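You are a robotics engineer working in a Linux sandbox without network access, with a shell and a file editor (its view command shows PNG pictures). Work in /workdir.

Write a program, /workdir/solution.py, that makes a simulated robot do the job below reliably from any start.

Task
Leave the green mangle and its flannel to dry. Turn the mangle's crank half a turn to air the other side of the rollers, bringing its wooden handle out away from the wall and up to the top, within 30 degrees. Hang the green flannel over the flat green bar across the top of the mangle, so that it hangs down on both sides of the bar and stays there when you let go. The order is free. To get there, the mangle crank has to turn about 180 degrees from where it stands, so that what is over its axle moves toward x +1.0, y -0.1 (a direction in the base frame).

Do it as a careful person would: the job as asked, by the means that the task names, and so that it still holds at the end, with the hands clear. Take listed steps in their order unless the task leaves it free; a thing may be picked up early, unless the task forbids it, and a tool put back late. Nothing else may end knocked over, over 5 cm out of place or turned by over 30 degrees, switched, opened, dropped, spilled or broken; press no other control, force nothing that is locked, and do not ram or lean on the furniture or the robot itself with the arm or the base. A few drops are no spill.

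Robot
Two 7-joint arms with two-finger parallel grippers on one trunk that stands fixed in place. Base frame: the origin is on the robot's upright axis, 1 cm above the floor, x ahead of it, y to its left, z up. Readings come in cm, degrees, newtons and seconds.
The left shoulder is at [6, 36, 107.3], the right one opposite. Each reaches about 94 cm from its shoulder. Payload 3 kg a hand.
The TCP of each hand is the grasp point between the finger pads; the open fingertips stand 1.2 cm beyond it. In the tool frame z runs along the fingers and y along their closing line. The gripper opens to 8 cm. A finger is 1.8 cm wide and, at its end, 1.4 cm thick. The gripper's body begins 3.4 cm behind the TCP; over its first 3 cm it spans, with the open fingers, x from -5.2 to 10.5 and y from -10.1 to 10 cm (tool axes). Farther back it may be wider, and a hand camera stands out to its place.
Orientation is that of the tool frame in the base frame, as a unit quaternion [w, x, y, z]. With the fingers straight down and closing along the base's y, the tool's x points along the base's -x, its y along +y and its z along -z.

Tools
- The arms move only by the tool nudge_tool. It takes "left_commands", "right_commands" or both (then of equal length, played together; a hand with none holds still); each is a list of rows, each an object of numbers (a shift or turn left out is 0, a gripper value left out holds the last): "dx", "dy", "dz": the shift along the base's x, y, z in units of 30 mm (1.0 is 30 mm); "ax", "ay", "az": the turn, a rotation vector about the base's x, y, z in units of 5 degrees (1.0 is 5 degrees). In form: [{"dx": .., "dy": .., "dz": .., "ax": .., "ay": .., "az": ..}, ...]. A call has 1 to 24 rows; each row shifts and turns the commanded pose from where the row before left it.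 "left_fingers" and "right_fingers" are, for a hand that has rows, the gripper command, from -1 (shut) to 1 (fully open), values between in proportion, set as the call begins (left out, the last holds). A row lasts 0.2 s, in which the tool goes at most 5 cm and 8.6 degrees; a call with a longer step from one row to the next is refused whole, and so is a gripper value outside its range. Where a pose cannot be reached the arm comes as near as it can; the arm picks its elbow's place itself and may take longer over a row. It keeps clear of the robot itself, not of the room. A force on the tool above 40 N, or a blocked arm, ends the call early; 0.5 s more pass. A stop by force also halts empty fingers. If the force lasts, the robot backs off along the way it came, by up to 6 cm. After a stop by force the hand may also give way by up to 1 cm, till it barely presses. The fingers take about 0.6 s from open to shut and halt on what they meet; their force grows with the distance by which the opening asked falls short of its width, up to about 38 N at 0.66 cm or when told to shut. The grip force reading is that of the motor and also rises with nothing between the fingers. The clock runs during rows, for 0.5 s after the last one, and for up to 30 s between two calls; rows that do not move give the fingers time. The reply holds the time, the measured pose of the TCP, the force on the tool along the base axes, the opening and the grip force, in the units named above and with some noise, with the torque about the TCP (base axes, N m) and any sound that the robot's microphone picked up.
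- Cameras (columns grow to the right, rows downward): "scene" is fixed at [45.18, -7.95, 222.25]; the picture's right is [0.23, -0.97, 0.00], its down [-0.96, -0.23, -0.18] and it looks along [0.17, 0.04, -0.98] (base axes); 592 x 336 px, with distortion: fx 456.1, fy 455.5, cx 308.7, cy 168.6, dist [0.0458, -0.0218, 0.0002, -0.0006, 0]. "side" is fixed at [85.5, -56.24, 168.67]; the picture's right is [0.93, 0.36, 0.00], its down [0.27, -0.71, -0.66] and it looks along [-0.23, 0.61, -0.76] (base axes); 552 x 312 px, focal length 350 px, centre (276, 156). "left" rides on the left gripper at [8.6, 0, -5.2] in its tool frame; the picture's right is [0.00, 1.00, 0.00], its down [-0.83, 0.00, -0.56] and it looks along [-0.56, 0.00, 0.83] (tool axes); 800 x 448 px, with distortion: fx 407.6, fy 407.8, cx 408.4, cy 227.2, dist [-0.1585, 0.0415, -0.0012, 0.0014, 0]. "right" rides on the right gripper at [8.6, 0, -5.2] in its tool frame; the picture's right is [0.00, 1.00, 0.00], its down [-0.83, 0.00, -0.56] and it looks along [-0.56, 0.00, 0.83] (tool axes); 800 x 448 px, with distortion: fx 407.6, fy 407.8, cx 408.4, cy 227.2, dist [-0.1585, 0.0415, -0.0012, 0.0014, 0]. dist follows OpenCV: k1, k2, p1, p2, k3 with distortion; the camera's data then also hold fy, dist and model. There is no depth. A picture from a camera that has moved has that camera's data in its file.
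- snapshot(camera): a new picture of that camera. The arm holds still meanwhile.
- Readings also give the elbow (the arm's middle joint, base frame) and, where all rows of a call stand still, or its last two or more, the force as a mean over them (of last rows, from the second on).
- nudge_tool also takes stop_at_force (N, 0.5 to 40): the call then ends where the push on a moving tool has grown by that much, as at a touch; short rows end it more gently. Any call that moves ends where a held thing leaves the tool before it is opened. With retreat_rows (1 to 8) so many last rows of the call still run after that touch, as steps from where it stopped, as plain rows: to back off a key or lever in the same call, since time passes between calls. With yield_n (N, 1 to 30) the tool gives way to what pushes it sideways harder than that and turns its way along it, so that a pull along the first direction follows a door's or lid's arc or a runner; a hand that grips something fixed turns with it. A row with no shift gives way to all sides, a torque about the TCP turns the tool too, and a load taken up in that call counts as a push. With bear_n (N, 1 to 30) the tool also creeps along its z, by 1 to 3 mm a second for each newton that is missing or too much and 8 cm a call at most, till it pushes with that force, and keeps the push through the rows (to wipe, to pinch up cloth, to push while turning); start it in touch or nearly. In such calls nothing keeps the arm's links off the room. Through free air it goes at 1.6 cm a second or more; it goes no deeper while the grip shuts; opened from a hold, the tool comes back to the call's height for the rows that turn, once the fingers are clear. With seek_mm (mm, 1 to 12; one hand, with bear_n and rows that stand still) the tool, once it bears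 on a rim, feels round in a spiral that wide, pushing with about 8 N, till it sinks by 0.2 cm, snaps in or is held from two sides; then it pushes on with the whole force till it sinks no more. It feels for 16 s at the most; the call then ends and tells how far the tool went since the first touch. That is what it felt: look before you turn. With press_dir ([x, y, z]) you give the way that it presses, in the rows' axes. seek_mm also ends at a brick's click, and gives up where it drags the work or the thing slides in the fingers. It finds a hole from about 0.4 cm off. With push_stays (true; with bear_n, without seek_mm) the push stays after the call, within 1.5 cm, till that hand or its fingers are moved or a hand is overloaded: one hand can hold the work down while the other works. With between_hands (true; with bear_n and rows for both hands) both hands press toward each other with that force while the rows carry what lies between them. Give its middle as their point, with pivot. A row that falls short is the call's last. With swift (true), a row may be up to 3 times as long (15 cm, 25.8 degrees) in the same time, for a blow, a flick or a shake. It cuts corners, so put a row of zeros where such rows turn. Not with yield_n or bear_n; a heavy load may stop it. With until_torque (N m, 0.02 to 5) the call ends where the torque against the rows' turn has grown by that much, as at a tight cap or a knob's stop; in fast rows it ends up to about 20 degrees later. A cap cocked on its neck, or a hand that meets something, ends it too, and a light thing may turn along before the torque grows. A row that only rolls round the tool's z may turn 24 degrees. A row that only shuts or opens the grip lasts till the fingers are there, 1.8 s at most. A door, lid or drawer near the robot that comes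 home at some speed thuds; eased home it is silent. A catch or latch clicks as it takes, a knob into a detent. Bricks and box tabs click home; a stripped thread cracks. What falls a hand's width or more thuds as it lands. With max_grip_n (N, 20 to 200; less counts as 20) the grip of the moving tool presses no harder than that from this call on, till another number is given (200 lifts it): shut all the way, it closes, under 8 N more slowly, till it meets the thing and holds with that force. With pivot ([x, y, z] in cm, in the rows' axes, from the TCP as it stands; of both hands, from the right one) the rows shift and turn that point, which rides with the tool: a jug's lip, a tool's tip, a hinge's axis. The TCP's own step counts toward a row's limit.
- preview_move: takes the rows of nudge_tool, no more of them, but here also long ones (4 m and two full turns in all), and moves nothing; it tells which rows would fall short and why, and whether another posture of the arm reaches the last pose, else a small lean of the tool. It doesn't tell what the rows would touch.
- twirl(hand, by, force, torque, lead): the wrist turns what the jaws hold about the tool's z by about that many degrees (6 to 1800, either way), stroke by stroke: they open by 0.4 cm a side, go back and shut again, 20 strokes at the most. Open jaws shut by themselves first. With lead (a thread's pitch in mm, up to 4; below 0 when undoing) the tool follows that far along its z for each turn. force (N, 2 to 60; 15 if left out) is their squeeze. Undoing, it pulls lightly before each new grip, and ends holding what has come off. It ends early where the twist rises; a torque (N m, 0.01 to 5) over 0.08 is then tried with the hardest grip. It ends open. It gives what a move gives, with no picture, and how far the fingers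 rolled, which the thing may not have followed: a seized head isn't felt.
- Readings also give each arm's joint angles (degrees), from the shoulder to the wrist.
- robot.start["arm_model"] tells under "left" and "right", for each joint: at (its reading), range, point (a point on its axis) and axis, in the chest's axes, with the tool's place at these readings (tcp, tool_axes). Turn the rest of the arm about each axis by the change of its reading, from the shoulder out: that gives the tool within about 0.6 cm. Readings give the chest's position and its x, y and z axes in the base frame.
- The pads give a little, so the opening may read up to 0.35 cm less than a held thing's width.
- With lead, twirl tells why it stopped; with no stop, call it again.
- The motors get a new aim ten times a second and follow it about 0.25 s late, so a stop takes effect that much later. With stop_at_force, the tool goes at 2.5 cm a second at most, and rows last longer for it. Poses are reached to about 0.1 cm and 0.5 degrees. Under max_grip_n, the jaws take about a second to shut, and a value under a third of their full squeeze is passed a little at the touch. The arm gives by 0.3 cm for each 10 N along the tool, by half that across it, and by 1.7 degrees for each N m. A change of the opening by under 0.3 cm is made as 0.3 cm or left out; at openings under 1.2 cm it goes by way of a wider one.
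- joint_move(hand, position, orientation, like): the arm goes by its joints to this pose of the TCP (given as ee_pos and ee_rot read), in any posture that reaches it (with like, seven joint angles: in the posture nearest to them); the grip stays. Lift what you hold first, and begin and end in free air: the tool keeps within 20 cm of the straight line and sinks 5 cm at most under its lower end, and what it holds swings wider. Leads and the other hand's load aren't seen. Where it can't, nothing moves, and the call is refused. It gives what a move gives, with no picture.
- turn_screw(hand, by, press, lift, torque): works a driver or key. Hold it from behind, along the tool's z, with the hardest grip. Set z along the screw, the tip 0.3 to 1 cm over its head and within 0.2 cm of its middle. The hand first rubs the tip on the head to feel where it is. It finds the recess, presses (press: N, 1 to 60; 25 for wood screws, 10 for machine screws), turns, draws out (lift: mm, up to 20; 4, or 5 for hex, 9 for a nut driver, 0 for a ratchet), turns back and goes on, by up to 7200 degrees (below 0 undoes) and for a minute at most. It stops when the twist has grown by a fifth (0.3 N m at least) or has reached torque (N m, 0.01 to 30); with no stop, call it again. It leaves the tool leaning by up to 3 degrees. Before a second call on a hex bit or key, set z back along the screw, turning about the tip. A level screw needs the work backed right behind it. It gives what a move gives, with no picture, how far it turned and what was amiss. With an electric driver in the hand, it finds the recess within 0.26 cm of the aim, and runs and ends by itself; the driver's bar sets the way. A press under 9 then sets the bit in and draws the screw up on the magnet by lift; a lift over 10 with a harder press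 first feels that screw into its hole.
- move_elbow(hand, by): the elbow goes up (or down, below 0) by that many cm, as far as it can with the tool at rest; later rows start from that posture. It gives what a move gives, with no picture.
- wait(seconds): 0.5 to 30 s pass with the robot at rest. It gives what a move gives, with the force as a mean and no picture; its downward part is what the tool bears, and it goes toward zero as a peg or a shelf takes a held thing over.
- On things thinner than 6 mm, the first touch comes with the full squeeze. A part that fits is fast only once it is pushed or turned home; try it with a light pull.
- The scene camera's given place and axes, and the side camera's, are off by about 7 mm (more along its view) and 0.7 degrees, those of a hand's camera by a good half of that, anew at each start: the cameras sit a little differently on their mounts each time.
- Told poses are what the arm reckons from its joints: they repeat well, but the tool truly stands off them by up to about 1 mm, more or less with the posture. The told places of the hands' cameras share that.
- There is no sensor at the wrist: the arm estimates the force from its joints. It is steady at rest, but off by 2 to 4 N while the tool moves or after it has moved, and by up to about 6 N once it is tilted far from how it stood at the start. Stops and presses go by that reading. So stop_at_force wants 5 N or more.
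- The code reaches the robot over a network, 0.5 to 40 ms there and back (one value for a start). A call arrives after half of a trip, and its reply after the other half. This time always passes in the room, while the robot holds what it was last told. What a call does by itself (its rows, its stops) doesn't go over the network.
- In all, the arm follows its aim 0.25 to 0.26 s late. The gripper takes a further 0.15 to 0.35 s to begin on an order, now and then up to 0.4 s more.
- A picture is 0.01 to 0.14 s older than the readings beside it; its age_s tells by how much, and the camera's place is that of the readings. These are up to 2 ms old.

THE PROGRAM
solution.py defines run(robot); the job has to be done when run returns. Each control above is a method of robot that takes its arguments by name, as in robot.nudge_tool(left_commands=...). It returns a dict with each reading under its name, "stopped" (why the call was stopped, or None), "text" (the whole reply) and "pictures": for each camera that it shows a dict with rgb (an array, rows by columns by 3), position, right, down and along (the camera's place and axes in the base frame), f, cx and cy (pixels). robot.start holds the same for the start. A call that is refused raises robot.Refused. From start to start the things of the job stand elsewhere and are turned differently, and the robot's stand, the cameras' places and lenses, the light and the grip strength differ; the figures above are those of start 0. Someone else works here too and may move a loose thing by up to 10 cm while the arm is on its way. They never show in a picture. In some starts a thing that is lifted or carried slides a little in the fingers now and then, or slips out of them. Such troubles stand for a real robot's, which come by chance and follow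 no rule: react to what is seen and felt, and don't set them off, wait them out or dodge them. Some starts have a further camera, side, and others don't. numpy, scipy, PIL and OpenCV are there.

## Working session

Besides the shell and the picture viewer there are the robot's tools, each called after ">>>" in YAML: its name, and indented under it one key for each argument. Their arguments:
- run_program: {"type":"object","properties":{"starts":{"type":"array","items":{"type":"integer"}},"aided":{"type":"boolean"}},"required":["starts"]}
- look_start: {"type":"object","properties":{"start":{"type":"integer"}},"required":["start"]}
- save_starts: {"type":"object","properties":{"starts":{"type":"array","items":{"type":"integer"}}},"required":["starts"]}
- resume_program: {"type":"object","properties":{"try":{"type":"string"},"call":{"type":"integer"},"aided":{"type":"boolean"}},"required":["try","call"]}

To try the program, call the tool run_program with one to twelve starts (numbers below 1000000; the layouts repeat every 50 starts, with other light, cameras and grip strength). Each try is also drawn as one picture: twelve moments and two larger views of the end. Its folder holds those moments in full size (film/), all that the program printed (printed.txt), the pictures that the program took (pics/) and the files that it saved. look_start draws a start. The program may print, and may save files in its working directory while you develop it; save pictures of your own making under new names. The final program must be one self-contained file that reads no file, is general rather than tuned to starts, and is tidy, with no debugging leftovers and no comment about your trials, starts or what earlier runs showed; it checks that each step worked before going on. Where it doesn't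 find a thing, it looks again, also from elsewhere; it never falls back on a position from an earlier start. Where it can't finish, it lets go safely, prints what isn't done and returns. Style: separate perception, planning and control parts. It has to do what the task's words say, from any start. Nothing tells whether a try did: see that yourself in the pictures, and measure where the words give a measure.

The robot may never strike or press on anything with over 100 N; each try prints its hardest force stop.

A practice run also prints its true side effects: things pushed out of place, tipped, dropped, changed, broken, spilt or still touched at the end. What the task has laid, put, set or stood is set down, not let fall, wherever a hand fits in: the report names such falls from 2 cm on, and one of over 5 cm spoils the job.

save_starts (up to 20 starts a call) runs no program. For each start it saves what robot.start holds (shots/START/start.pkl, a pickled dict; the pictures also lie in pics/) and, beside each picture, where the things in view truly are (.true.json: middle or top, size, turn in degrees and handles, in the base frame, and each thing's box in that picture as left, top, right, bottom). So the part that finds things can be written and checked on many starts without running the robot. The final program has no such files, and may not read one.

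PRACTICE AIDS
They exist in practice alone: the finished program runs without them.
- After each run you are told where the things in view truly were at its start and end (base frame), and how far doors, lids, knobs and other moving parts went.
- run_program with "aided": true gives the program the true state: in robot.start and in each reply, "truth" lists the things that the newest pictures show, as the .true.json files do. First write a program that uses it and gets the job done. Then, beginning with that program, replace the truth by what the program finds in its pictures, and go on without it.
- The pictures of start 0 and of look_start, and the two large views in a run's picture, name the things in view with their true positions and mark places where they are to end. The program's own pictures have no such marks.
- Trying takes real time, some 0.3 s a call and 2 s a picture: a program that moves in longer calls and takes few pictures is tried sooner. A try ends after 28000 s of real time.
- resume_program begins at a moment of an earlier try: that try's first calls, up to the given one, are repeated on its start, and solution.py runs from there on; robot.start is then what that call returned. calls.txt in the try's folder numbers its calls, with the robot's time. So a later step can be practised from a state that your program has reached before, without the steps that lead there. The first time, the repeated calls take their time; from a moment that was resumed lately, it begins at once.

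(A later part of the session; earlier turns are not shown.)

>>> run_program:
  starts: [102,352,0,1,2,3,4,5,6,7,8,9]
  aided: true

```text
start 102: the program ran to its end; ended at 90 s after 47 calls; force stops 0; side effects: none; picture: runs/023_start102/film.png
truly, at the start (base frame, cm): mangle crank middle [35.5, 63.7, 87.5], turned to 0.0 degrees (shut 0.0, open 360.0); green flannel middle [23.9, 53.0, 91.0], its own corners [[23.9, 41.1, 87.3], [36.5, 55.8, 91.4], [25.2, 65.7, 91.4], [12.0, 50.1, 88.7]], 100% lying open; toilet roll middle [61.0, 69.9, 149.2], turned -33.0 degrees; kitchen roll middle [49.3, 80.9, 155.8], turned -42.0 degrees; mangle top roller middle [33.7, 65.1, 94.7], turned to 0.0 degrees (shut 0.0, open 360.0); washing-up liquid middle [75.8, 63.2, 155.6], turned -32.0 degrees
truly, at the end (base frame, cm): mangle crank middle [35.5, 63.7, 89.2], turned to 178.5 degrees (shut 0.0, open 360.0); green flannel middle [34.7, 65.6, 101.8], its own corners [[37.3, 55.9, 100.0], [39.8, 63.8, 96.5], [32.2, 72.9, 95.8], [25.6, 65.1, 99.4]], 51% lying open; mangle top roller middle [33.7, 65.1, 94.7], turned to 178.5 degrees (shut 0.0, open 360.0)
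truly, parts that move: mangle crank turns from 0 (shut) to 360 (open) degrees: 0 at the start, 0 to 178.5 on the way, 178.5 at the end; mangle top roller turns from 0 (shut) to 360 (open) degrees: 0 at the start, 0 to 178.5 on the way, 178.5 at the end; spin dryer lid turns from 0 (shut) to 100 (open) degrees: -0 at the start, -0 to -0 on the way, -0 at the end; spin dryer switch turns from 0 (shut) to 20 (open) degrees: -0 at the start, -0 to -0 on the way, -0 at the end; mini lotion bottle flip top turns from 0 (shut) to 150 (open) degrees: -0 at the start, -0 to -0 on the way, -0 at the end; mini lotion bottle flip top turns from 0 (shut) to 150 (open) degrees: -0 at the start, -0 to -0 on the way, -0 at the end
The crank's handle is at the top.
The flannel is hung over the bar.

start 352: the program ran to its end; ended at 93 s after 49 calls; force stops 0; side effects: none; picture: runs/023_start352/film.png
truly, at the start (base frame, cm): mangle crank middle [35.5, 63.7, 87.3], turned to 0.0 degrees (shut 0.0, open 360.0); green flannel middle [23.9, 52.9, 90.9], its own corners [[23.9, 41.1, 87.1], [36.5, 55.8, 91.3], [25.2, 65.7, 91.3], [12.0, 50.1, 88.6]], 100% lying open; mangle top roller middle [33.7, 65.1, 94.6], turned to 0.0 degrees (shut 0.0, open 360.0)
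truly, at the end (base frame, cm): mangle crank middle [35.5, 63.7, 89.1], turned to 178.3 degrees (shut 0.0, open 360.0); green flannel middle [34.8, 64.7, 102.1], its own corners [[35.0, 57.2, 98.5], [42.0, 63.5, 96.4], [35.5, 67.3, 96.3], [29.3, 62.6, 99.2]], 47% lying open; mangle top roller middle [33.7, 65.1, 94.6], turned to 178.3 degrees (shut 0.0, open 360.0); cotton pads pack middle [-6.5, 87.5, 122.9], turned -37.0 degrees
truly, parts that move: mangle crank turns from 0 (shut) to 360 (open) degrees: 0 at the start, 0 to 178.3 on the way, 178.3 at the end; mangle top roller turns from 0 (shut) to 360 (open) degrees: 0 at the start, 0 to 178.3 on the way, 178.3 at the end; spin dryer lid turns from 0 (shut) to 100 (open) degrees: -0 at the start, -0 to -0 on the way, -0 at the end; spin dryer switch turns from 0 (shut) to 20 (open) degrees: -0 at the start, -0 to -0 on the way, -0 at the end; mini lotion bottle flip top turns from 0 (shut) to 150 (open) degrees: -0 at the start, -0 to -0 on the way, -0 at the end; mini lotion bottle flip top turns from 0 (shut) to 150 (open) degrees: -0 at the start, -0 to -0 on the way, -0 at the end
The crank's handle is at the top.
The flannel is hung over the bar.

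start 0: the program ran to its end; ended at 172 s after 81 calls; force stops 0; side effects: none; picture: runs/023_start0/film.png
truly, at the start (base frame, cm): mangle crank middle [80.2, 5.1, 87.1], turned to 0.0 degrees (shut 0.0, open 360.0); green flannel middle [64.7, 8.7, 90.7], its own corners [[55.0, 2.1, 86.9], [74.1, -0.2, 91.1], [76.1, 14.7, 91.1], [55.7, 16.9, 88.4]], 100% lying open; mangle top roller middle [80.4, 7.3, 94.4], turned to 0.0 degrees (shut 0.0, open 360.0); cotton pads pack middle [76.5, 53.2, 122.7], turned -93.0 degrees; cotton pads pack middle [76.6, 53.2, 120.5], turned -93.0 degrees; blue duster middle [94.1, -51.2, 144.3], its own corners [[102.2, -43.6, 144.3], [87.5, -42.9, 144.7], [86.3, -58.5, 144.3], [101.1, -59.3, 144.3]], 100% lying open; cotton pads pack middle [82.1, 52.9, 120.5], turned -94.0 degrees; cotton pads pack middle [82.2, 52.9, 122.7], turned -95.0 degrees
truly, at the end (base frame, cm): mangle crank middle [80.2, 5.1, 88.9], turned to 180.0 degrees (shut 0.0, open 360.0); green flannel middle [91.7, 6.4, 88.3], its own corners [[102.9, 8.7, 87.5], [95.9, 5.1, 87.5], [87.0, 3.0, 87.5], [91.1, 8.5, 87.6]], 61% lying open; mangle top roller middle [80.4, 7.3, 94.4], turned to 180.0 degrees (shut 0.0, open 360.0); cotton pads pack middle [76.6, 53.2, 120.5], turned -93.0 degrees; cotton pads pack middle [76.5, 53.2, 122.7], turned -93.0 degrees
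truly, parts that move: mangle crank turns from 0 (shut) to 360 (open) degrees: 0 at the start, 0 to 180 on the way, 180 at the end; mangle top roller turns from 0 (shut) to 360 (open) degrees: 0 at the start, 0 to 180 on the way, 180 at the end; spin dryer lid turns from 0 (shut) to 100 (open) degrees: -0 at the start, -0 to -0 on the way, -0 at the end; spin dryer switch turns from 0 (shut) to 20 (open) degrees: -0 at the start, -0 to -0 on the way, -0 at the end; mini lotion bottle flip top turns from 0 (shut) to 150 (open) degrees: -0 at the start, -0 to -0 on the way, -0 at the end; mini lotion bottle flip top turns from 0 (shut) to 150 (open) degrees: -0 at the start, -0 to -0 on the way, -0 at the end; mini lotion bottle flip top turns from 0 (shut) to 150 (open) degrees: -0 at the start, -0 to -0 on the way, -0 at the end; mini lotion bottle flip top turns from 0 (shut) to 150 (open) degrees: -0 at the start, -0 to -0 on the way, -0 at the end
The crank's handle is at the top.
Looking again: injected slip
Looking again: the flannel is not between the fingers
Looking again: the flannel is bunched up and has to be laid out first
The flannel is not hung over the bar: it is to be seen neither on the board nor on the bar.

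start 1: the program ran to its end; ended at 123 s after 62 calls; force stops 0; side effects: none; picture: runs/023_start1/film.png
truly, at the start (base frame, cm): mangle crank middle [74.7, 10.7, 87.5], turned to 0.0 degrees (shut 0.0, open 360.0); green flannel middle [59.0, 13.4, 91.1], its own corners [[49.7, 6.1, 87.3], [69.0, 5.1, 91.5], [70.0, 20.1, 91.5], [49.5, 21.0, 88.8]], 100% lying open; mangle top roller middle [74.7, 13.0, 94.8], turned to 0.0 degrees (shut 0.0, open 360.0); cotton pads pack middle [84.8, 58.4, 123.1], turned -91.0 degrees; cotton pads crate middle [76.4, 63.0, 121.7], turned -91.0 degrees
truly, at the end (base frame, cm): mangle crank middle [74.6, 10.7, 89.3], turned to 176.8 degrees (shut 0.0, open 360.0); green flannel middle [83.8, 12.5, 88.5], its own corners [[85.9, 3.9, 88.8], [83.2, 6.1, 87.9], [82.1, 20.2, 87.9], [92.6, 15.4, 87.9]], 63% lying open; mangle top roller middle [74.7, 13.0, 94.8], turned to 176.8 degrees (shut 0.0, open 360.0)
truly, parts that move: mangle crank turns from 0 (shut) to 360 (open) degrees: 0 at the start, -0.1 to 176.8 on the way, 176.8 at the end; mangle top roller turns from 0 (shut) to 360 (open) degrees: 0 at the start, -0.1 to 176.8 on the way, 176.8 at the end; spin dryer lid turns from 0 (shut) to 100 (open) degrees: -0 at the start, -0 to -0 on the way, -0 at the end; spin dryer switch turns from 0 (shut) to 20 (open) degrees: -0 at the start, -0 to -0 on the way, -0 at the end; mini lotion bottle flip top turns from 0 (shut) to 150 (open) degrees: -0 at the start, -0 to -0 on the way, -0 at the end; mini lotion bottle flip top turns from 0 (shut) to 150 (open) degrees: -0 at the start, -0 to -0 on the way, -0 at the end; mini lotion bottle flip top turns from 0 (shut) to 150 (open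) degrees: -0 at the start, -0 to -0 on the way, -0 at the end; mini lotion bottle flip top turns from 0 (shut) to 150 (open) degrees: -0 at the start, -0 to -0 on the way, -0 at the end
The crank's handle is at the top.
Looking again: injected slip
The flannel is not hung over the bar: it is to be seen neither on the board nor on the bar.

start 2: the program ran to its end; ended at 125 s after 63 calls; force stops 0; side effects: none; picture: runs/023_start2/film.png
truly, at the start (base frame, cm): mangle crank middle [70.2, 20.0, 89.1], turned to 0.0 degrees (shut 0.0, open 360.0); green flannel middle [54.3, 20.6, 92.6], its own corners [[46.0, 12.2, 88.9], [65.3, 13.6, 93.1], [64.3, 28.6, 93.1], [43.9, 26.9, 90.4]], 100% lying open; cotton pads pack middle [57.3, 66.5, 124.7], turned -82.0 degrees; cotton pads pack middle [62.9, 67.2, 124.7], turned -84.0 degrees; mangle top roller middle [69.9, 22.2, 96.4], turned to 0.0 degrees (shut 0.0, open 360.0); cotton pads pack middle [68.4, 67.8, 124.7], turned -85.0 degrees; cotton pads crate middle [65.1, 72.0, 123.2], turned -83.0 degrees
truly, at the end (base frame, cm): mangle crank middle [70.1, 20.0, 90.9], turned to 178.0 degrees (shut 0.0, open 360.0); green flannel middle [79.0, 23.2, 90.5], its own corners [[75.6, 14.7, 89.5], [79.4, 15.6, 92.4], [74.7, 29.1, 90.3], [72.9, 28.9, 89.5]], 53% lying open; mangle top roller middle [69.9, 22.2, 96.4], turned to 178.0 degrees (shut 0.0, open 360.0); cotton pads pack middle [57.3, 66.5, 124.7], turned -82.0 degrees
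truly, parts that move: mangle crank turns from 0 (shut) to 360 (open) degrees: 0 at the start, 0 to 178 on the way, 178 at the end; mangle top roller turns from 0 (shut) to 360 (open) degrees: 0 at the start, 0 to 178 on the way, 178 at the end; spin dryer lid turns from 0 (shut) to 100 (open) degrees: -0 at the start, -0 to -0 on the way, -0 at the end; spin dryer switch turns from 0 (shut) to 20 (open) degrees: -0 at the start, -0 to -0 on the way, -0 at the end; mini lotion bottle flip top turns from 0 (shut) to 150 (open) degrees: -0 at the start, -0 to -0 on the way, -0 at the end; mini lotion bottle flip top turns from 0 (shut) to 150 (open) degrees: -0 at the start, -0 to -0 on the way, -0 at the end; mini lotion bottle flip top turns from 0 (shut) to 150 (open) degrees: -0 at the start, -0 to -0 on the way, -0 at the end; mini lotion bottle flip top turns from 0 (shut) to 150 (open) degrees: -0 at the start, -0 to -0 on the way, -0 at the end
The crank's handle is at the top.
Looking again: injected slip
The flannel is not hung over the bar: it is to be seen neither on the board nor on the bar.

start 3: the program ran to its end; ended at 230 s after 110 calls; force stops 0; side effects: none; picture: runs/023_start3/film.png
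truly, at the start (base frame, cm): mangle crank middle [72.6, 9.6, 88.5], turned to 0.0 degrees (shut 0.0, open 360.0); green flannel middle [56.9, 12.0, 92.1], its own corners [[47.7, 4.5, 88.3], [67.0, 3.8, 92.5], [67.7, 18.8, 92.5], [47.3, 19.4, 89.8]], 100% lying open; cotton pads pack middle [65.0, 57.3, 124.1], turned -89.0 degrees; cotton pads pack middle [70.6, 57.4, 124.1], turned -90.0 degrees; mangle top roller middle [72.6, 11.9, 95.8], turned to 0.0 degrees (shut 0.0, open 360.0); cotton pads pack middle [76.1, 57.3, 124.1], turned -91.0 degrees
truly, at the end (base frame, cm): mangle crank middle [72.6, 9.6, 90.3], turned to 179.5 degrees (shut 0.0, open 360.0); green flannel middle [58.4, 21.0, 93.3], its own corners [[64.9, 30.3, 92.5], [62.0, 22.9, 92.5], [53.5, 20.6, 92.5], [50.7, 25.5, 92.5]], 58% lying open; mangle top roller middle [72.6, 11.9, 95.8], turned to 179.5 degrees (shut 0.0, open 360.0); cotton pads pack middle [65.0, 57.3, 124.1], turned -89.0 degrees
truly, parts that move: mangle crank turns from 0 (shut) to 360 (open) degrees: 0 at the start, 0 to 179.5 on the way, 179.5 at the end; mangle top roller turns from 0 (shut) to 360 (open) degrees: 0 at the start, 0 to 179.5 on the way, 179.5 at the end; spin dryer lid turns from 0 (shut) to 100 (open) degrees: -0 at the start, -0 to -0 on the way, -0 at the end; spin dryer switch turns from 0 (shut) to 20 (open) degrees: -0 at the start, -0 to -0 on the way, -0 at the end; mini lotion bottle flip top turns from 0 (shut) to 150 (open) degrees: -0 at the start, -0 to -0 on the way, -0 at the end; mini lotion bottle flip top turns from 0 (shut) to 150 (open) degrees: -0 at the start, -0 to -0 on the way, -0 at the end; mini lotion bottle flip top turns from 0 (shut) to 150 (open) degrees: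 -0 at the start, -0 to -0 on the way, -0 at the end; mini lotion bottle flip top turns from 0 (shut) to 150 (open) degrees: -0 at the start, -0 to -0 on the way, -0 at the end
The crank's handle is at the top.
Looking again: injected slip
Looking again: the flannel is not between the fingers
Looking again: the flannel is not between the fingers
Looking again: the flannel is not between the fingers
Looking again: the flannel is not between the fingers
Looking again: the flannel is not between the fingers
Looking again: the flannel is not between the fingers
Looking again: the flannel is not between the fingers
Looking again: the flannel is not between the fingers
The flannel is not hung over the bar: it does not hang down on both sides of the bar.

start 4: the program ran to its end; ended at 285 s after 124 calls; force stops 0; side effects: none; picture: runs/023_start4/film.png
truly, at the start (base frame, cm): mangle crank middle [78.6, 16.1, 87.2], turned to 0.0 degrees (shut 0.0, open 360.0); green flannel middle [62.8, 17.3, 90.7], its own corners [[54.1, 9.3, 87.0], [73.4, 10.0, 91.2], [73.0, 25.0, 91.2], [52.6, 24.1, 88.5]], 100% lying open; cotton pads pack middle [67.6, 63.1, 122.8], turned -85.0 degrees; mangle top roller middle [78.4, 18.3, 94.5], turned to 0.0 degrees (shut 0.0, open 360.0)
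truly, at the end (base frame, cm): mangle crank middle [78.6, 16.1, 89.0], turned to 178.9 degrees (shut 0.0, open 360.0); green flannel middle [88.5, 17.2, 88.7], its own corners [[83.7, 11.0, 87.6], [97.7, 17.9, 87.6], [89.7, 9.2, 87.7], [80.9, 24.4, 91.3]], 55% lying open; mangle top roller middle [78.4, 18.3, 94.5], turned to 178.9 degrees (shut 0.0, open 360.0); cotton pads pack middle [67.6, 63.1, 122.8], turned -85.0 degrees
truly, parts that move: mangle crank turns from 0 (shut) to 360 (open) degrees: 0 at the start, 0 to 178.9 on the way, 178.9 at the end; mangle top roller turns from 0 (shut) to 360 (open) degrees: 0 at the start, 0 to 178.9 on the way, 178.9 at the end; spin dryer lid turns from 0 (shut) to 100 (open) degrees: -0 at the start, -0 to -0 on the way, -0 at the end; spin dryer switch turns from 0 (shut) to 20 (open) degrees: -0 at the start, -0 to -0 on the way, -0 at the end; mini lotion bottle flip top turns from 0 (shut) to 150 (open) degrees: -0 at the start, -0 to -0 on the way, -0 at the end; mini lotion bottle flip top turns from 0 (shut) to 150 (open) degrees: -0 at the start, -0 to -0 on the way, -0 at the end; mini lotion bottle flip top turns from 0 (shut) to 150 (open) degrees: -0 at the start, -0 to -0 on the way, -0 at the end; mini lotion bottle flip top turns from 0 (shut) to 150 (open) degrees: -0 at the start, -0 to -0 on the way, -0 at the end
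The crank's handle is at the top.
Looking again: injected slip
Looking again: the flannel is bunched up and has to be laid out first
Looking again: the flannel is bunched up and has to be laid out first
Looking again: the flannel is bunched up and has to be laid out first
Looking again: the flannel is bunched up and has to be laid out first
Looking again: the flannel is not between the fingers
Looking again: the flannel is bunched up and has to be laid out first
The flannel is not hung over the bar: it is to be seen neither on the board nor on the bar.

start 5: the program ran to its end; ended at 199 s after 94 calls; force stops 0; side effects: none; picture: runs/023_start5/film.png
truly, at the start (base frame, cm): mangle crank middle [78.7, 11.9, 89.0], turned to 0.0 degrees (shut 0.0, open 360.0); green flannel middle [62.9, 13.1, 92.5], its own corners [[54.3, 5.0, 88.8], [73.6, 5.8, 92.9], [73.2, 20.8, 92.9], [52.7, 19.8, 90.2]], 100% lying open
truly, at the end (base frame, cm): mangle crank middle [78.7, 11.9, 90.7], turned to 179.5 degrees (shut 0.0, open 360.0); green flannel middle [87.7, 12.1, 90.2], its own corners [[82.2, 17.0, 90.1], [82.5, 11.8, 90.2], [82.0, 10.3, 89.3], [88.8, 21.2, 89.3]], 46% lying open; mangle top roller middle [78.6, 14.2, 96.2], turned to 179.5 degrees (shut 0.0, open 360.0); cotton pads pack middle [67.5, 58.9, 124.5], turned -84.0 degrees
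truly, parts that move: mangle crank turns from 0 (shut) to 360 (open) degrees: 0 at the start, 0 to 179.5 on the way, 179.5 at the end; mangle top roller turns from 0 (shut) to 360 (open) degrees: 0 at the start, 0 to 179.5 on the way, 179.5 at the end; spin dryer lid turns from 0 (shut) to 100 (open) degrees: -0 at the start, -0 to -0 on the way, -0 at the end; spin dryer switch turns from 0 (shut) to 20 (open) degrees: -0 at the start, -0 to -0 on the way, -0 at the end; mini lotion bottle flip top turns from 0 (shut) to 150 (open) degrees: -0 at the start, -0 to -0 on the way, -0 at the end; mini lotion bottle flip top turns from 0 (shut) to 150 (open) degrees: -0 at the start, -0 to -0 on the way, -0 at the end; mini lotion bottle flip top turns from 0 (shut) to 150 (open) degrees: -0 at the start, -0 to -0 on the way, -0 at the end; mini lotion bottle flip top turns from 0 (shut) to 150 (open) degrees: -0 at the start, -0 to -0 on the way, -0 at the end
The crank's handle is at the top.
Looking again: injected slip
Looking again: the flannel is bunched up and has to be laid out first
Looking again: the flannel is bunched up and has to be laid out first
Looking again: the flannel is bunched up and has to be laid out first
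The flannel is not hung over the bar: it is to be seen neither on the board nor on the bar.

start 6: the program ran to its end; ended at 209 s after 94 calls; force stops 0; side effects: none; picture: runs/023_start6/film.png
truly, at the start (base frame, cm): mangle crank middle [72.2, 15.0, 88.9], turned to 0.0 degrees (shut 0.0, open 360.0); green flannel middle [56.4, 16.4, 92.4], its own corners [[47.7, 8.5, 88.7], [67.0, 8.9, 92.9], [66.8, 23.9, 92.9], [46.4, 23.3, 90.2]], 100% lying open; mangle top roller middle [72.1, 17.2, 96.2], turned to 0.0 degrees (shut 0.0, open 360.0); cotton pads crate middle [69.9, 67.2, 123.0], turned -86.0 degrees
truly, at the end (base frame, cm): mangle crank middle [72.2, 15.0, 90.7], turned to 180.2 degrees (shut 0.0, open 360.0); green flannel middle [82.9, 17.6, 89.6], its own corners [[86.1, 5.6, 89.3], [75.0, 15.4, 88.1], [76.8, 28.4, 89.3], [94.7, 17.6, 89.3]], 91% lying open; mangle top roller middle [72.1, 17.2, 96.2], turned to 180.2 degrees (shut 0.0, open 360.0)
truly, parts that move: mangle crank turns from 0 (shut) to 360 (open) degrees: 0 at the start, 0 to 180.2 on the way, 180.2 at the end; mangle top roller turns from 0 (shut) to 360 (open) degrees: 0 at the start, 0 to 180.2 on the way, 180.2 at the end; spin dryer lid turns from 0 (shut) to 100 (open) degrees: -0 at the start, -0 to -0 on the way, -0 at the end; spin dryer switch turns from 0 (shut) to 20 (open) degrees: -0 at the start, -0 to -0 on the way, -0 at the end; mini lotion bottle flip top turns from 0 (shut) to 150 (open) degrees: -0 at the start, -0 to -0 on the way, -0 at the end; mini lotion bottle flip top turns from 0 (shut) to 150 (open) degrees: -0 at the start, -0 to -0 on the way, -0 at the end; mini lotion bottle flip top turns from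 0 (shut) to 150 (open) degrees: -0 at the start, -0 to -0 on the way, -0 at the end; mini lotion bottle flip top turns from 0 (shut) to 150 (open) degrees: -0 at the start, -0 to -0 on the way, -0 at the end
The crank's handle is at the top.
Looking again: injected slip
Looking again: the flannel is bunched up and has to be laid out first
Looking again: the flannel is bunched up and has to be laid out first
Looking again: the flannel is bunched up and has to be laid out first
The flannel is not hung over the bar: it is to be seen neither on the board nor on the bar.

start 7: the program ran to its end; ended at 233 s after 104 calls; force stops 0; side effects: none; picture: runs/023_start7/film.png
truly, at the start (base frame, cm): mangle crank middle [72.1, 5.3, 87.4], turned to 0.0 degrees (shut 0.0, open 360.0); green flannel middle [56.6, 8.5, 90.9], its own corners [[47.0, 1.7, 87.2], [66.2, -0.2, 91.4], [67.8, 14.8, 91.4], [47.4, 16.5, 88.7]], 100% lying open; mangle top roller middle [72.2, 7.5, 94.7], turned to 0.0 degrees (shut 0.0, open 360.0)
truly, at the end (base frame, cm): mangle crank middle [72.1, 5.3, 89.2], turned to 178.9 degrees (shut 0.0, open 360.0); green flannel middle [83.0, 9.5, 89.2], its own corners [[90.7, 3.9, 87.8], [82.5, 8.6, 88.3], [76.0, 6.9, 88.0], [78.4, 4.9, 91.4]], 50% lying open; mangle top roller middle [72.2, 7.5, 94.7], turned to 178.9 degrees (shut 0.0, open 360.0); cotton pads pack middle [67.3, 53.3, 123.0], turned -92.0 degrees
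truly, parts that move: mangle crank turns from 0 (shut) to 360 (open) degrees: 0 at the start, 0 to 178.9 on the way, 178.9 at the end; mangle top roller turns from 0 (shut) to 360 (open) degrees: 0 at the start, 0 to 178.9 on the way, 178.9 at the end; spin dryer lid turns from 0 (shut) to 100 (open) degrees: -0 at the start, -0 to -0 on the way, -0 at the end; spin dryer switch turns from 0 (shut) to 20 (open) degrees: -0 at the start, -0 to -0 on the way, -0 at the end; mini lotion bottle flip top turns from 0 (shut) to 150 (open) degrees: -0 at the start, -0 to -0 on the way, -0 at the end; mini lotion bottle flip top turns from 0 (shut) to 150 (open) degrees: -0 at the start, -0 to -0 on the way, -0 at the end; mini lotion bottle flip top turns from 0 (shut) to 150 (open) degrees: -0 at the start, -0 to -0 on the way, -0 at the end; mini lotion bottle flip top turns from 0 (shut) to 150 (open) degrees: -0 at the start, -0 to -0 on the way, -0 at the end
The crank's handle is at the top.
Looking again: injected slip
Looking again: the flannel is bunched up and has to be laid out first
Looking again: the flannel is bunched up and has to be laid out first
Looking again: the flannel is bunched up and has to be laid out first
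Looking again: the flannel is bunched up and has to be laid out first
The flannel is not hung over the bar: it is to be seen neither on the board nor on the bar.

start 8: the program ran to its end; ended at 170 s after 82 calls; force stops 0; side effects: none; picture: runs/023_start8/film.png
truly, at the start (base frame, cm): mangle crank middle [77.4, 8.6, 88.7], turned to 0.0 degrees (shut 0.0, open 360.0); green flannel middle [61.8, 11.3, 92.2], its own corners [[52.5, 4.1, 88.5], [71.7, 3.0, 92.7], [72.7, 18.0, 92.7], [52.3, 18.9, 90.0]], 100% lying open; mangle top roller middle [77.5, 10.9, 96.0], turned to 0.0 degrees (shut 0.0, open 360.0); cotton pads pack middle [70.7, 56.4, 124.3], turned -90.0 degrees; cotton pads pack middle [76.3, 56.4, 124.3], turned -91.0 degrees; blue duster middle [95.0, -46.7, 145.9], its own corners [[102.5, -38.6, 145.9], [87.8, -38.7, 146.2], [87.6, -54.4, 145.9], [102.4, -54.3, 145.9]], 100% lying open; cotton pads pack middle [81.9, 56.3, 124.3], turned -92.0 degrees
truly, at the end (base frame, cm): mangle crank middle [77.4, 8.6, 90.5], turned to 178.9 degrees (shut 0.0, open 360.0); green flannel middle [84.0, 9.9, 90.7], its own corners [[85.2, 15.2, 92.8], [89.6, 14.5, 89.1], [81.4, 3.0, 90.2], [79.8, 4.0, 91.8]], 41% lying open; mangle top roller middle [77.5, 10.9, 96.0], turned to 178.9 degrees (shut 0.0, open 360.0); cotton pads pack middle [70.7, 56.4, 124.3], turned -90.0 degrees
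truly, parts that move: mangle crank turns from 0 (shut) to 360 (open) degrees: 0 at the start, 0 to 178.9 on the way, 178.9 at the end; mangle top roller turns from 0 (shut) to 360 (open) degrees: 0 at the start, 0 to 178.9 on the way, 178.9 at the end; spin dryer lid turns from 0 (shut) to 100 (open) degrees: -0 at the start, -0 to -0 on the way, -0 at the end; spin dryer switch turns from 0 (shut) to 20 (open) degrees: -0 at the start, -0 to -0 on the way, -0 at the end; mini lotion bottle flip top turns from 0 (shut) to 150 (open) degrees: -0 at the start, -0 to -0 on the way, -0 at the end; mini lotion bottle flip top turns from 0 (shut) to 150 (open) degrees: -0 at the start, -0 to -0 on the way, -0 at the end; mini lotion bottle flip top turns from 0 (shut) to 150 (open) degrees: -0 at the start, -0 to -0 on the way, -0 at the end; mini lotion bottle flip top turns from 0 (shut) to 150 (open) degrees: -0 at the start, -0 to -0 on the way, -0 at the end
The crank's handle is at the top.
Looking again: injected slip
Looking again: the flannel is bunched up and has to be laid out first
Looking again: the flannel is bunched up and has to be laid out first
The flannel is not hung over the bar: it is to be seen neither on the board nor on the bar.

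start 9: the program ran to its end; ended at 180 s after 84 calls; force stops 0; side effects: none; picture: runs/023_start9/film.png
truly, at the start (base frame, cm): mangle crank middle [73.4, 18.8, 88.3], turned to 0.0 degrees (shut 0.0, open 360.0); green flannel middle [57.5, 20.0, 91.8], its own corners [[48.9, 11.9, 88.1], [68.2, 12.7, 92.3], [67.8, 27.7, 92.3], [47.3, 26.7, 89.6]], 100% lying open; cotton pads pack middle [62.1, 65.8, 123.9], turned -84.0 degrees; cotton pads pack middle [67.7, 66.3, 123.9], turned -86.0 degrees; cotton pads pack middle [73.3, 66.7, 123.9], turned -87.0 degrees; cotton pads crate middle [70.1, 71.0, 122.4], turned -85.0 degrees; cotton pads pack middle [61.4, 74.7, 123.9], turned -86.0 degrees; cotton pads pack middle [78.9, 67.2, 123.9], turned -86.0 degrees; mangle top roller middle [73.2, 21.1, 95.6], turned to 0.0 degrees (shut 0.0, open 360.0)
truly, at the end (base frame, cm): mangle crank middle [73.4, 18.8, 90.1], turned to 180.5 degrees (shut 0.0, open 360.0); green flannel middle [84.4, 23.4, 89.8], its own corners [[77.9, 23.4, 88.7], [93.6, 25.8, 88.7], [81.5, 19.8, 92.1], [81.7, 15.7, 89.8]], 44% lying open; mangle top roller middle [73.2, 21.1, 95.6], turned to 180.5 degrees (shut 0.0, open 360.0); cotton pads pack middle [62.1, 65.8, 123.9], turned -84.0 degrees
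truly, parts that move: mangle crank turns from 0 (shut) to 360 (open) degrees: 0 at the start, 0 to 180.5 on the way, 180.5 at the end; mangle top roller turns from 0 (shut) to 360 (open) degrees: 0 at the start, 0 to 180.5 on the way, 180.5 at the end; spin dryer lid turns from 0 (shut) to 100 (open) degrees: -0 at the start, -0 to -0 on the way, -0 at the end; spin dryer switch turns from 0 (shut) to 20 (open) degrees: -0 at the start, -0 to -0 on the way, -0 at the end; mini lotion bottle flip top turns from 0 (shut) to 150 (open) degrees: -0 at the start, -0 to -0 on the way, -0 at the end; mini lotion bottle flip top turns from 0 (shut) to 150 (open) degrees: -0 at the start, -0 to -0 on the way, -0 at the end; mini lotion bottle flip top turns from 0 (shut) to 150 (open) degrees: -0 at the start, -0 to -0 on the way, -0 at the end; mini lotion bottle flip top turns from 0 (shut) to 150 (open) degrees: -0 at the start, -0 to -0 on the way, -0 at the end
The crank's handle is at the top.
Looking again: injected slip
Looking again: stopped in row 3 (left hand): the held thing left the tool; the commanded pose is now the measured one
Looking again: the flannel is bunched up and has to be laid out first
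The flannel is not hung over the bar: it is to be seen neither on the board nor on the bar.
```

```bash
cd /workdir && ls && cat build.sh && wc -l src/* && cat src/1_head.py src/4_plan.py
```

```text
avg.py
base.py
build.sh
dbg.py
dims.py
dims2.py
exp.py
inj.py
k2.py
k3.py
k4.py
kin.py
lib.py
mont.py
ov.py
pics
runs
shots
solution.py
src
src_old
start0
t.py
tab.py
tab2.py
td2.py
td3.py
td4.py
tdrape.py
tfind.py
tfind2.py
tfind3.py
v
vm.py
which.py
cat src/[0-9]_*.py > solution.py
   42 src/1_head.py
  251 src/2_mangle.py
  123 src/3_things.py
  130 src/4_plan.py
  100 src/5_control.py
  174 src/6_job.py
  820 total
"""Leave the mangle to dry: crank handle to the top, flannel over the top bar.

Lengths are in cm and angles in degrees.  Unless said otherwise, places are in the mangle's
frame: origin in the middle of the crank's axle, x toward the wall, y along the axle away from
the crank, z up.  That frame is found in the pictures; only the things' shapes are known.
"""
import itertools
from collections import namedtuple

import cv2
import numpy as np
from scipy.ndimage import map_coordinates
from scipy.optimize import least_squares
from scipy.spatial import ConvexHull, KDTree
from scipy.spatial.transform import Rotation

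X, Y, Z = np.eye(3)

BOARD_FRONT, BOARD_BACK, BOARD_SIDE, BOARD_TOP = -22.0, -3.6, 17.6, 2.8
BAR_HALF, BAR_TOP = 3.0, 15.9
CRANK_RADIUS, HANDLE_RADIUS, HANDLE_ENDS = 14.0, 1.4, (-34.1, -25.2)
CLOTH_LENGTH, CLOTH_WIDTH, LENGTH_TO_HANG = 22.0, 15.0, 16.5

Pose = namedtuple("Pose", "place axes")


class Trouble(Exception):
    """A step did not work."""


def turn(axis, degrees):
    return Rotation.from_rotvec(np.multiply(axis, degrees), degrees=True).as_matrix()


def grid(*ranges):
    return np.array(list(itertools.product(*ranges)), float)


def around(middle, reach, step):
    return middle + np.arange(-reach, reach + 1e-6, step)




# ======================================================================================
# Planning: poses and ways of the hands
# ======================================================================================

def hand_pose(place, roll, tilt, yaw=0.0, skew=0.0):
    """Fingers down, rolled about themselves, tilted toward the wall and then yawed.

    Skew turns the hand about its closing line, which leaves the pads' plane as it is.
    """
    return Pose(np.array(place, float), turn(Z, yaw) @ turn(Y, -tilt) @ turn(Z, roll)
                @ np.diag([-1.0, 1.0, -1.0]) @ turn(Y, skew))


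def shifted(pose, by):
    return Pose(pose.place + by, pose.axes)


def drawn_back(pose, distance):
    return shifted(pose, -distance * pose.axes[:, 2])


def rows_along(pose, way, step):
    """Shifts and turns, one pair a row, that lead from a pose through the way's poses."""
    for goal in way:
        shift = goal.place - pose.place
        twist = Rotation.from_matrix(goal.axes @ pose.axes.T).as_rotvec(degrees=True)
        count = int(max(np.linalg.norm(shift) / step, np.linalg.norm(twist) / 8.0)) + 1
        yield from [(shift / count, twist / count)] * count
        pose = goal


# A hand goes from upright to level by a skewed pose, so that it never lines up with its forearm.
TOP_VIEW = hand_pose((-15, 2, 31), -90, 20, skew=15)
FRONT_VIEW = hand_pose((-12, 0, 26), 0, 10)
LEFT_LEVELLING = [hand_pose((-19, 3, 27), -90, 48, skew=25), hand_pose((-21, 1, 23), -90, 70, 8)]
SIDE_VIEW = hand_pose((-13, -28, 31), 90, 10, skew=-23)
RIGHT_LEVELLING = [hand_pose((-20, -33, 24), 90, 46, skew=25), hand_pose((-20, -32, 17), 90, 65)]

HandleGrip = namedtuple("HandleGrip", "y roll tilt skew")
Stance = namedtuple("Stance", "crank_side way_to_crank handle_grip side_view rear_view")
FACING = Stance("right", [SIDE_VIEW] + RIGHT_LEVELLING, HandleGrip(-31.0, 90, 73, 0),
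                SIDE_VIEW, hand_pose((3.5, -32, 29), 90, 68, 63))
SIDEWAYS = Stance("left", [TOP_VIEW, hand_pose((-12, -40, 24), -90, 28, skew=55)],
                  HandleGrip(-31.8, -90, 45, 55),
                  hand_pose((-18, -32, 27), 90, 50, 38), hand_pose((-9, -30, 29), 90, 62, 25))


def stance_for(right_shoulder):
    """The right hand turns the crank if it reaches all of the handle's arc, else the left one."""
    return FACING if np.linalg.norm(handle_place(0, -31) - right_shoulder) < 92 else SIDEWAYS


def crank_strokes(angle, grip):
    """Arcs that take the handle to the top; it doesn't spin, so the hand turns along with it."""
    ends = np.linspace(angle, 180, int(np.ceil(abs(180 - angle) / 47)) + 1)
    return [[hand_pose(handle_place(now, grip.y), grip.roll, grip.tilt - now + min(first, last),
                       skew=grip.skew) for now in np.linspace(first, last, 10)]
            for first, last in zip(ends, ends[1:])]


def scooping_ways(drape, shoulder):
    """Ways to take the hem that hangs over the board's edge and to draw it over the bar.

    The lower finger goes in under the hem and raises it along the hem's own arc.  The hand is
    skewed as far as its wrist needs to keep off the shoulder.  None if the hem can't be had so.
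    """
    hem_x, hem_y, hem_z = drape.points[0].mean(0)
    spread = drape.length > CLOTH_LENGTH - 3 and abs(drape.width - CLOTH_WIDTH) < 2
    wrists = {skew: drawn_back(hand_pose((hem_x, hem_y, hem_z), -90, 90, drape.yaw, skew), 26)
              for skew in range(0, 50, 5)}
    skews = [skew for skew, wrist in wrists.items()
             if np.linalg.norm((wrist.place - shoulder)[:2]) > 27]
    if not (drape.ledge is BOARD and spread and skews and abs(drape.yaw) < 20 and -2 < hem_z < 1.2):
        return None
    inner_x = min(hem_x + 1.1, BOARD_FRONT - 1.5)
    taking = ((hem_x - 5.0, hem_z + 1.6), (inner_x, hem_z + 1.6), (inner_x - 0.2, hem_z + 2.8),
              (drape.x - CLOTH_LENGTH / 2 + 1.0, BOARD_TOP + 2.7))
    drawing = (((-20.5, hem_y, 13.5), 85), ((-13, 0, 22), 65), ((-7, 0, 26), 45),
               ((1, 0, 24.5), 38), ((7, 0, 19.6), 34))
    return ([hand_pose((x, hem_y, z), -90, 90, drape.yaw, skews[0]) for x, z in taking],
            [hand_pose(place, -90, tilt, 0, skews[0]) for place, tilt in drawing])


def pinching_ways(drape):
    """Where to pinch the flannel up near an end, and the way that draws that end over the bar."""
    middle = np.array([drape.x, drape.y])
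    along = turn(Z, drape.yaw)[:2, int(drape.width > drape.length)]
    to_end = along * (max(drape.length, drape.width) / 2 - 4.0)
    spots = np.clip([middle + to_end, middle - to_end],
                    (BOARD_FRONT + 2.5, 4 - BOARD_SIDE), (BOARD_BACK - 6.0, BOARD_SIDE - 4))
    x, y = max(spots, key=lambda spot: abs((spot - middle) @ along) + spot @ (0.1, -0.1))
    taking = (hand_pose((x, y, BOARD_TOP), 0, 0) if drape.ledge is BOARD
              else hand_pose((0, drape.y, BAR_TOP), 0, 25))
    roll = -90 if abs(along[1]) > 0.75 else 0
    drawing = ((-12, 28, 5), (-3, 25, 22), (2, 23, 25), (6.3, 20, 28))
    return taking, [hand_pose((x, 0, z), roll, tilt) for x, z, tilt in drawing]


def laying_way():
    """Lays what hangs from the hand out along the board."""
    return [hand_pose((-13, y, z), 0, 0) for y, z in ((-6, 26), (-9, 15), (-1, 7), (8, 6))]


def evening_slide(drape):
    """How far the flannel should go over the bar, without ever leaving the front side short."""
    in_front = drape.length / 2 - drape.x
    return np.clip(min(-drape.x, in_front - 9.5), -3.5, 3.5)


def evening_way(drape):
    """Where two fingertips come down on the bar, and where they slide the flannel to."""
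    slide = evening_slide(drape)
    return [hand_pose((0.2 + x, drape.y, BAR_TOP), 0, 30) for x in (-slide / 2, slide / 2)]


def spans_bar(drape):
    """Whether the flannel lies across the bar at enough length to hang down on both sides."""
    return drape.ledge is BAR and abs(drape.yaw) < 40 and drape.length > LENGTH_TO_HANG


def way_home(pose):
    """Takes the empty left hand from the board or the bar up to its top view."""
    if pose.axes[2, 2] > -0.55:
        clear = drawn_back(pose, 4)
        return [clear, shifted(clear, max(14 - clear.place[2], 0) * Z),
                *LEFT_LEVELLING[::-1], TOP_VIEW]
    return [shifted(pose, (-2, 0, max(26 - pose.place[2], 0))), TOP_VIEW]
```

```bash
cd /workdir && cat src/5_control.py src/6_job.py
```

```text
# ======================================================================================
# Control
# ======================================================================================

class Arm:
    """One arm, moved in the mangle's frame.  Its aim, the commanded pose, is in the base frame."""

    def __init__(self, robot, side, mangle):
        self.robot, self.side, self.mangle = robot, side, mangle
        self.reply = robot.start
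        self.aim = self._measured()

    @property
    def pose(self):
        (origin, frame), (place, axes) = self.mangle.frame, self._measured()
        return Pose((place - origin) @ frame, frame.T @ axes)

    @property
    def shoulder(self):
        start, (origin, frame) = self.robot.start, self.mangle.frame
        offset = np.dot(start["arm_model"][self.side]["point"][0], start["chest axes"])
        return (start["chest position"] + offset - origin) @ frame

    @property
    def opening(self):
        return self.reply[f"{self.side}_grip_width"]

    @property
    def holds_cloth(self):
        return 0.16 < self.opening < 1.8

    def look(self):
        return View(self.side, self.robot.snapshot(camera=self.side)["pictures"][self.side])

    def grip(self, opening, **options):
        self._nudge([{"dx": 0.0}], **{f"{self.side}_fingers": opening / 4 - 1}, **options)

    def follow(self, way, step=4.0, **options):
        """Goes through the poses, by at most step cm a row."""
        self._reach([self._in_base(pose) for pose in way], step, **options)

    def turn_aside(self, degrees):
        """Draws in a little and turns its camera another way; this needs no mangle."""
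        nearer = shifted(self.aim, -5 * X)
        self._reach([nearer, Pose(nearer.place, turn(Z, degrees) @ nearer.axes)], 2.0)

    def touch(self, pose):
        """Comes down on a pose from above until the fingertips bear on something."""
        self.follow([shifted(pose, (25 - pose.place[2]) * Z), shifted(pose, 6 * Z)], 3.0)
        self._play([self._in_base(shifted(pose, 0.5 * Z))], 1.0, stop_at_force=5)
        self.aim = self._measured()
        if not self.reply["stopped"]:
            raise Trouble("the fingertips met nothing")

    def slide(self, pose):
        """From a touch, wipes with a light push to above a pose."""
        level = (self.pose.place[2] - pose.place[2]) * Z
        self._play([self._in_base(shifted(pose, level))], 0.4, bear_n=4, press_dir=[0, 0, -1])
        self.aim = self._measured()

    def pinch(self):
        """From a touch, shuts the jaws under a light push."""
        self._nudge([{"dx": 0.0}] * 6, bear_n=5, press_dir=[0, 0, -1],
                    **{f"{self.side}_fingers": -1})
        self.aim = self._measured()

    def _measured(self):
        w, x, y, z = self.reply[f"{self.side}_ee_rot"]
        return Pose(np.array(self.reply[f"{self.side}_ee_pos"], float),
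                    Rotation.from_quat([x, y, z, w]).as_matrix())

    def _in_base(self, pose):
        origin, frame = self.mangle.frame
        return Pose(origin + frame @ pose.place, frame @ pose.axes)

    def _reach(self, way, step, **options):
        self._play(way, step, **options)
        self.aim = self._measured()
        if self.reply["stopped"]:
            raise Trouble(self.reply["stopped"])
        if np.linalg.norm(self.aim.place - way[-1].place) > 1.5:
            raise Trouble(f"the {self.side} hand fell short of its aim")
        if "out of reach" not in self.reply["text"]:
            self.aim = way[-1]

    def _play(self, way, step, **options):
        rows = [dict(zip(("dx", "dy", "dz", "ax", "ay", "az"), [*shift / 3, *twist / 5]))
                for shift, twist in rows_along(self.aim, way, step)]
        for first in range(0, len(rows), 24):
            self._nudge(rows[first:first + 24], **options)
            if self.reply["stopped"] or "out of reach" in self.reply["text"]:
                break

    def _nudge(self, rows, **options):
        try:
            self.reply = self.robot.nudge_tool(**{f"{self.side}_commands": rows}, **options)
        except self.robot.Refused as refusal:
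            raise Trouble(f"a move was refused: {refusal}") from refusal


class Job:
    """The crank comes first, as the rollers would drag at the flannel once it hangs by them."""

    def __init__(self, robot):
        self.robot, self.mangle = robot, Mangle()
        self.left, self.right = (Arm(robot, side, self.mangle) for side in ("left", "right"))
        self.stance = None

    def find_mangle(self):
        views = [View(camera, picture) for camera, picture in self.robot.start["pictures"].items()]
        for degrees in (0, 35, -70):
            if degrees:
                self.left.turn_aside(degrees)
                self.right.turn_aside(degrees)
                scene = View("scene", self.robot.snapshot(camera="scene")["pictures"]["scene"])
                views = [scene, self.left.look(), self.right.look()]
            if self.mangle.find(views):
                self.left.follow([TOP_VIEW], 3.0)
                if self.mangle.refine(self.left.look()):
                    self.stance = stance_for(self.right.shoulder)
                    return
        raise Trouble("the mangle was not found")

    # ---- the crank

    def turn_crank(self):
        arm, way = getattr(self, self.stance.crank_side), self.stance.way_to_crank
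        arm.follow(way)
        try:
            for tries_left in range(3, -1, -1):
                angle = self._see_crank(arm, way[-1])
                if abs(angle - 180) < (10 if tries_left else 25):
                    return
                if tries_left:
                    self._attempt(self._wind, arm, angle)
                    arm.grip(5.6)
                    arm.follow([drawn_back(arm.pose, 8), way[-1]])
            raise Trouble(f"the handle stands {abs(angle - 180):.0f} degrees from the top")
        finally:
            arm.follow(way[::-1])

    def _see_crank(self, arm, viewpoint):
        for shift in ((0, 0, 0), (-3, 1, -6), (-5, -3, 4)):
            arm.follow([shifted(viewpoint, shift)])
            view = arm.look()
            self.mangle.refine(view)
            angle = crank_angle(view, self.mangle.camera(view))
            if angle is not None:
                return angle
        raise Trouble("the crank's handle was not found")

    def _wind(self, arm, angle):
        """Turns stroke by stroke; where the shutting jaws pull the hand, the arc is moved along."""
        strokes, offset = crank_strokes(angle, self.stance.handle_grip), np.zeros(3)
        arm.follow([drawn_back(strokes[0][0], 9)])
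        for stroke in strokes:
            arm.grip(5.6 if stroke is strokes[0] else 4.6)
            arm.follow([shifted(stroke[0], offset)], 2.0)
            arm.grip(0, max_grip_n=30)
            if abs(arm.opening - 2 * HANDLE_RADIUS) > 0.5:
                raise Trouble("the jaws missed the handle")
            offset = arm.pose.place - stroke[0].place
            arm.follow([shifted(pose, offset) for pose in stroke])

    # ---- the flannel

    def hang_flannel(self):
        self.right.follow([self.stance.side_view])
        self.mangle.refine(self.right.look())
        for tries_left in range(9, -1, -1):
            drape = self._see_flannel()
            if spans_bar(drape) and abs(evening_slide(drape)) < (1.5 if tries_left else 2.5):
                return
            if tries_left:
                self._attempt(self._next_step(drape), drape)
                self._let_go()
        raise Trouble("it does not hang down on both sides of the bar")

    def _next_step(self, drape):
        if spans_bar(drape):
            return self._even_out
        return self._hang_by_hem if scooping_ways(drape, self.left.shoulder) else self._hang_by_pinch

    def _see_flannel(self):
        """Looks from above and from the side; unless it lies on the board, from elsewhere too."""
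        silhouettes = [self._silhouette(self.left), self._silhouette(self.right)]
        drape = find_drape(silhouettes, (BOARD, BAR))
        if drape is None or drape.ledge is BAR:
            for arm, viewpoint, home in ((self.left, FRONT_VIEW, TOP_VIEW),
                                         (self.right, self.stance.rear_view, self.stance.side_view)):
                self._attempt(arm.follow, [viewpoint])
                silhouettes.append(self._silhouette(arm))
                arm.follow([home])
            drape = find_drape(silhouettes, (BOARD, BAR))
        if drape is None:
            raise Trouble("it is to be seen neither on the board nor on the bar")
        return drape

    def _hang_by_hem(self, drape):
        arm = self.left
        taking, _ = scooping_ways(drape, arm.shoulder)
        arm.grip(7.0)
        arm.follow(LEFT_LEVELLING + [shifted(taking[0], 12 * Z), taking[0]])
        drape = find_drape([self._silhouette(arm), self._silhouette(self.right)], [BOARD])
        ways = drape and scooping_ways(drape, arm.shoulder)
        if not ways:
            raise Trouble("the flannel's hem no longer hangs over the board's edge")
        taking, drawing = ways
        arm.follow(taking, 1.5)
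        arm.grip(0)
        self._carry(drawing)
        arm.grip(2.0)

    def _hang_by_pinch(self, drape):
        arm = self.left
        taking, drawing = pinching_ways(drape)
        arm.grip(5.6)
        arm.touch(taking)
        arm.pinch()
        self._carry([shifted(taking, (-1, 0, 10)), drawing[0]])
        if max(drape.length, drape.width) < LENGTH_TO_HANG:
            raise Trouble("the flannel is bunched up and has to be laid out first")
        self._carry(drawing[1:])
        arm.grip(5.0)

    def _even_out(self, drape):
        start, end = evening_way(drape)
        self.left.grip(np.clip(drape.width - 7, 2.0, 6.0))
        self.left.touch(start)
        self.left.slide(end)

    def _carry(self, way):
        if self.left.holds_cloth:
            self.left.follow(way, 1.8)
        if not self.left.holds_cloth:
            raise Trouble("the flannel is not between the fingers")

    def _let_go(self):
        """Lays down what the left hand still holds, and takes the hand clear."""
        arm = self.left
        if arm.holds_cloth:
            self._attempt(arm.follow, way_home(arm.pose) + laying_way(), 2.0)
        if arm.opening < 1.8:
            arm.grip(4.0)
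        arm.follow(way_home(arm.pose), 3.0)

    def _silhouette(self, arm):
        view = arm.look()
        return Silhouette(view, self.mangle.camera(view))

    @staticmethod
    def _attempt(step, *arguments):
        """Runs a step whose outcome is looked at afterwards in any case."""
        try:
            step(*arguments)
        except Trouble as trouble:
            print(f"Looking again: {trouble}")


def run(robot):
    job = Job(robot)
    try:
        job.find_mangle()
    except Trouble as trouble:
        print(f"Neither the crank is turned nor the flannel hung: {trouble}.")
        return
    for step, thing, state in ((job.turn_crank, "crank's handle", "at the top"),
                               (job.hang_flannel, "flannel", "hung over the bar")):
        try:
            step()
            print(f"The {thing} is {state}.")
        except Trouble as trouble:
            print(f"The {thing} is not {state}: {trouble}.")
```

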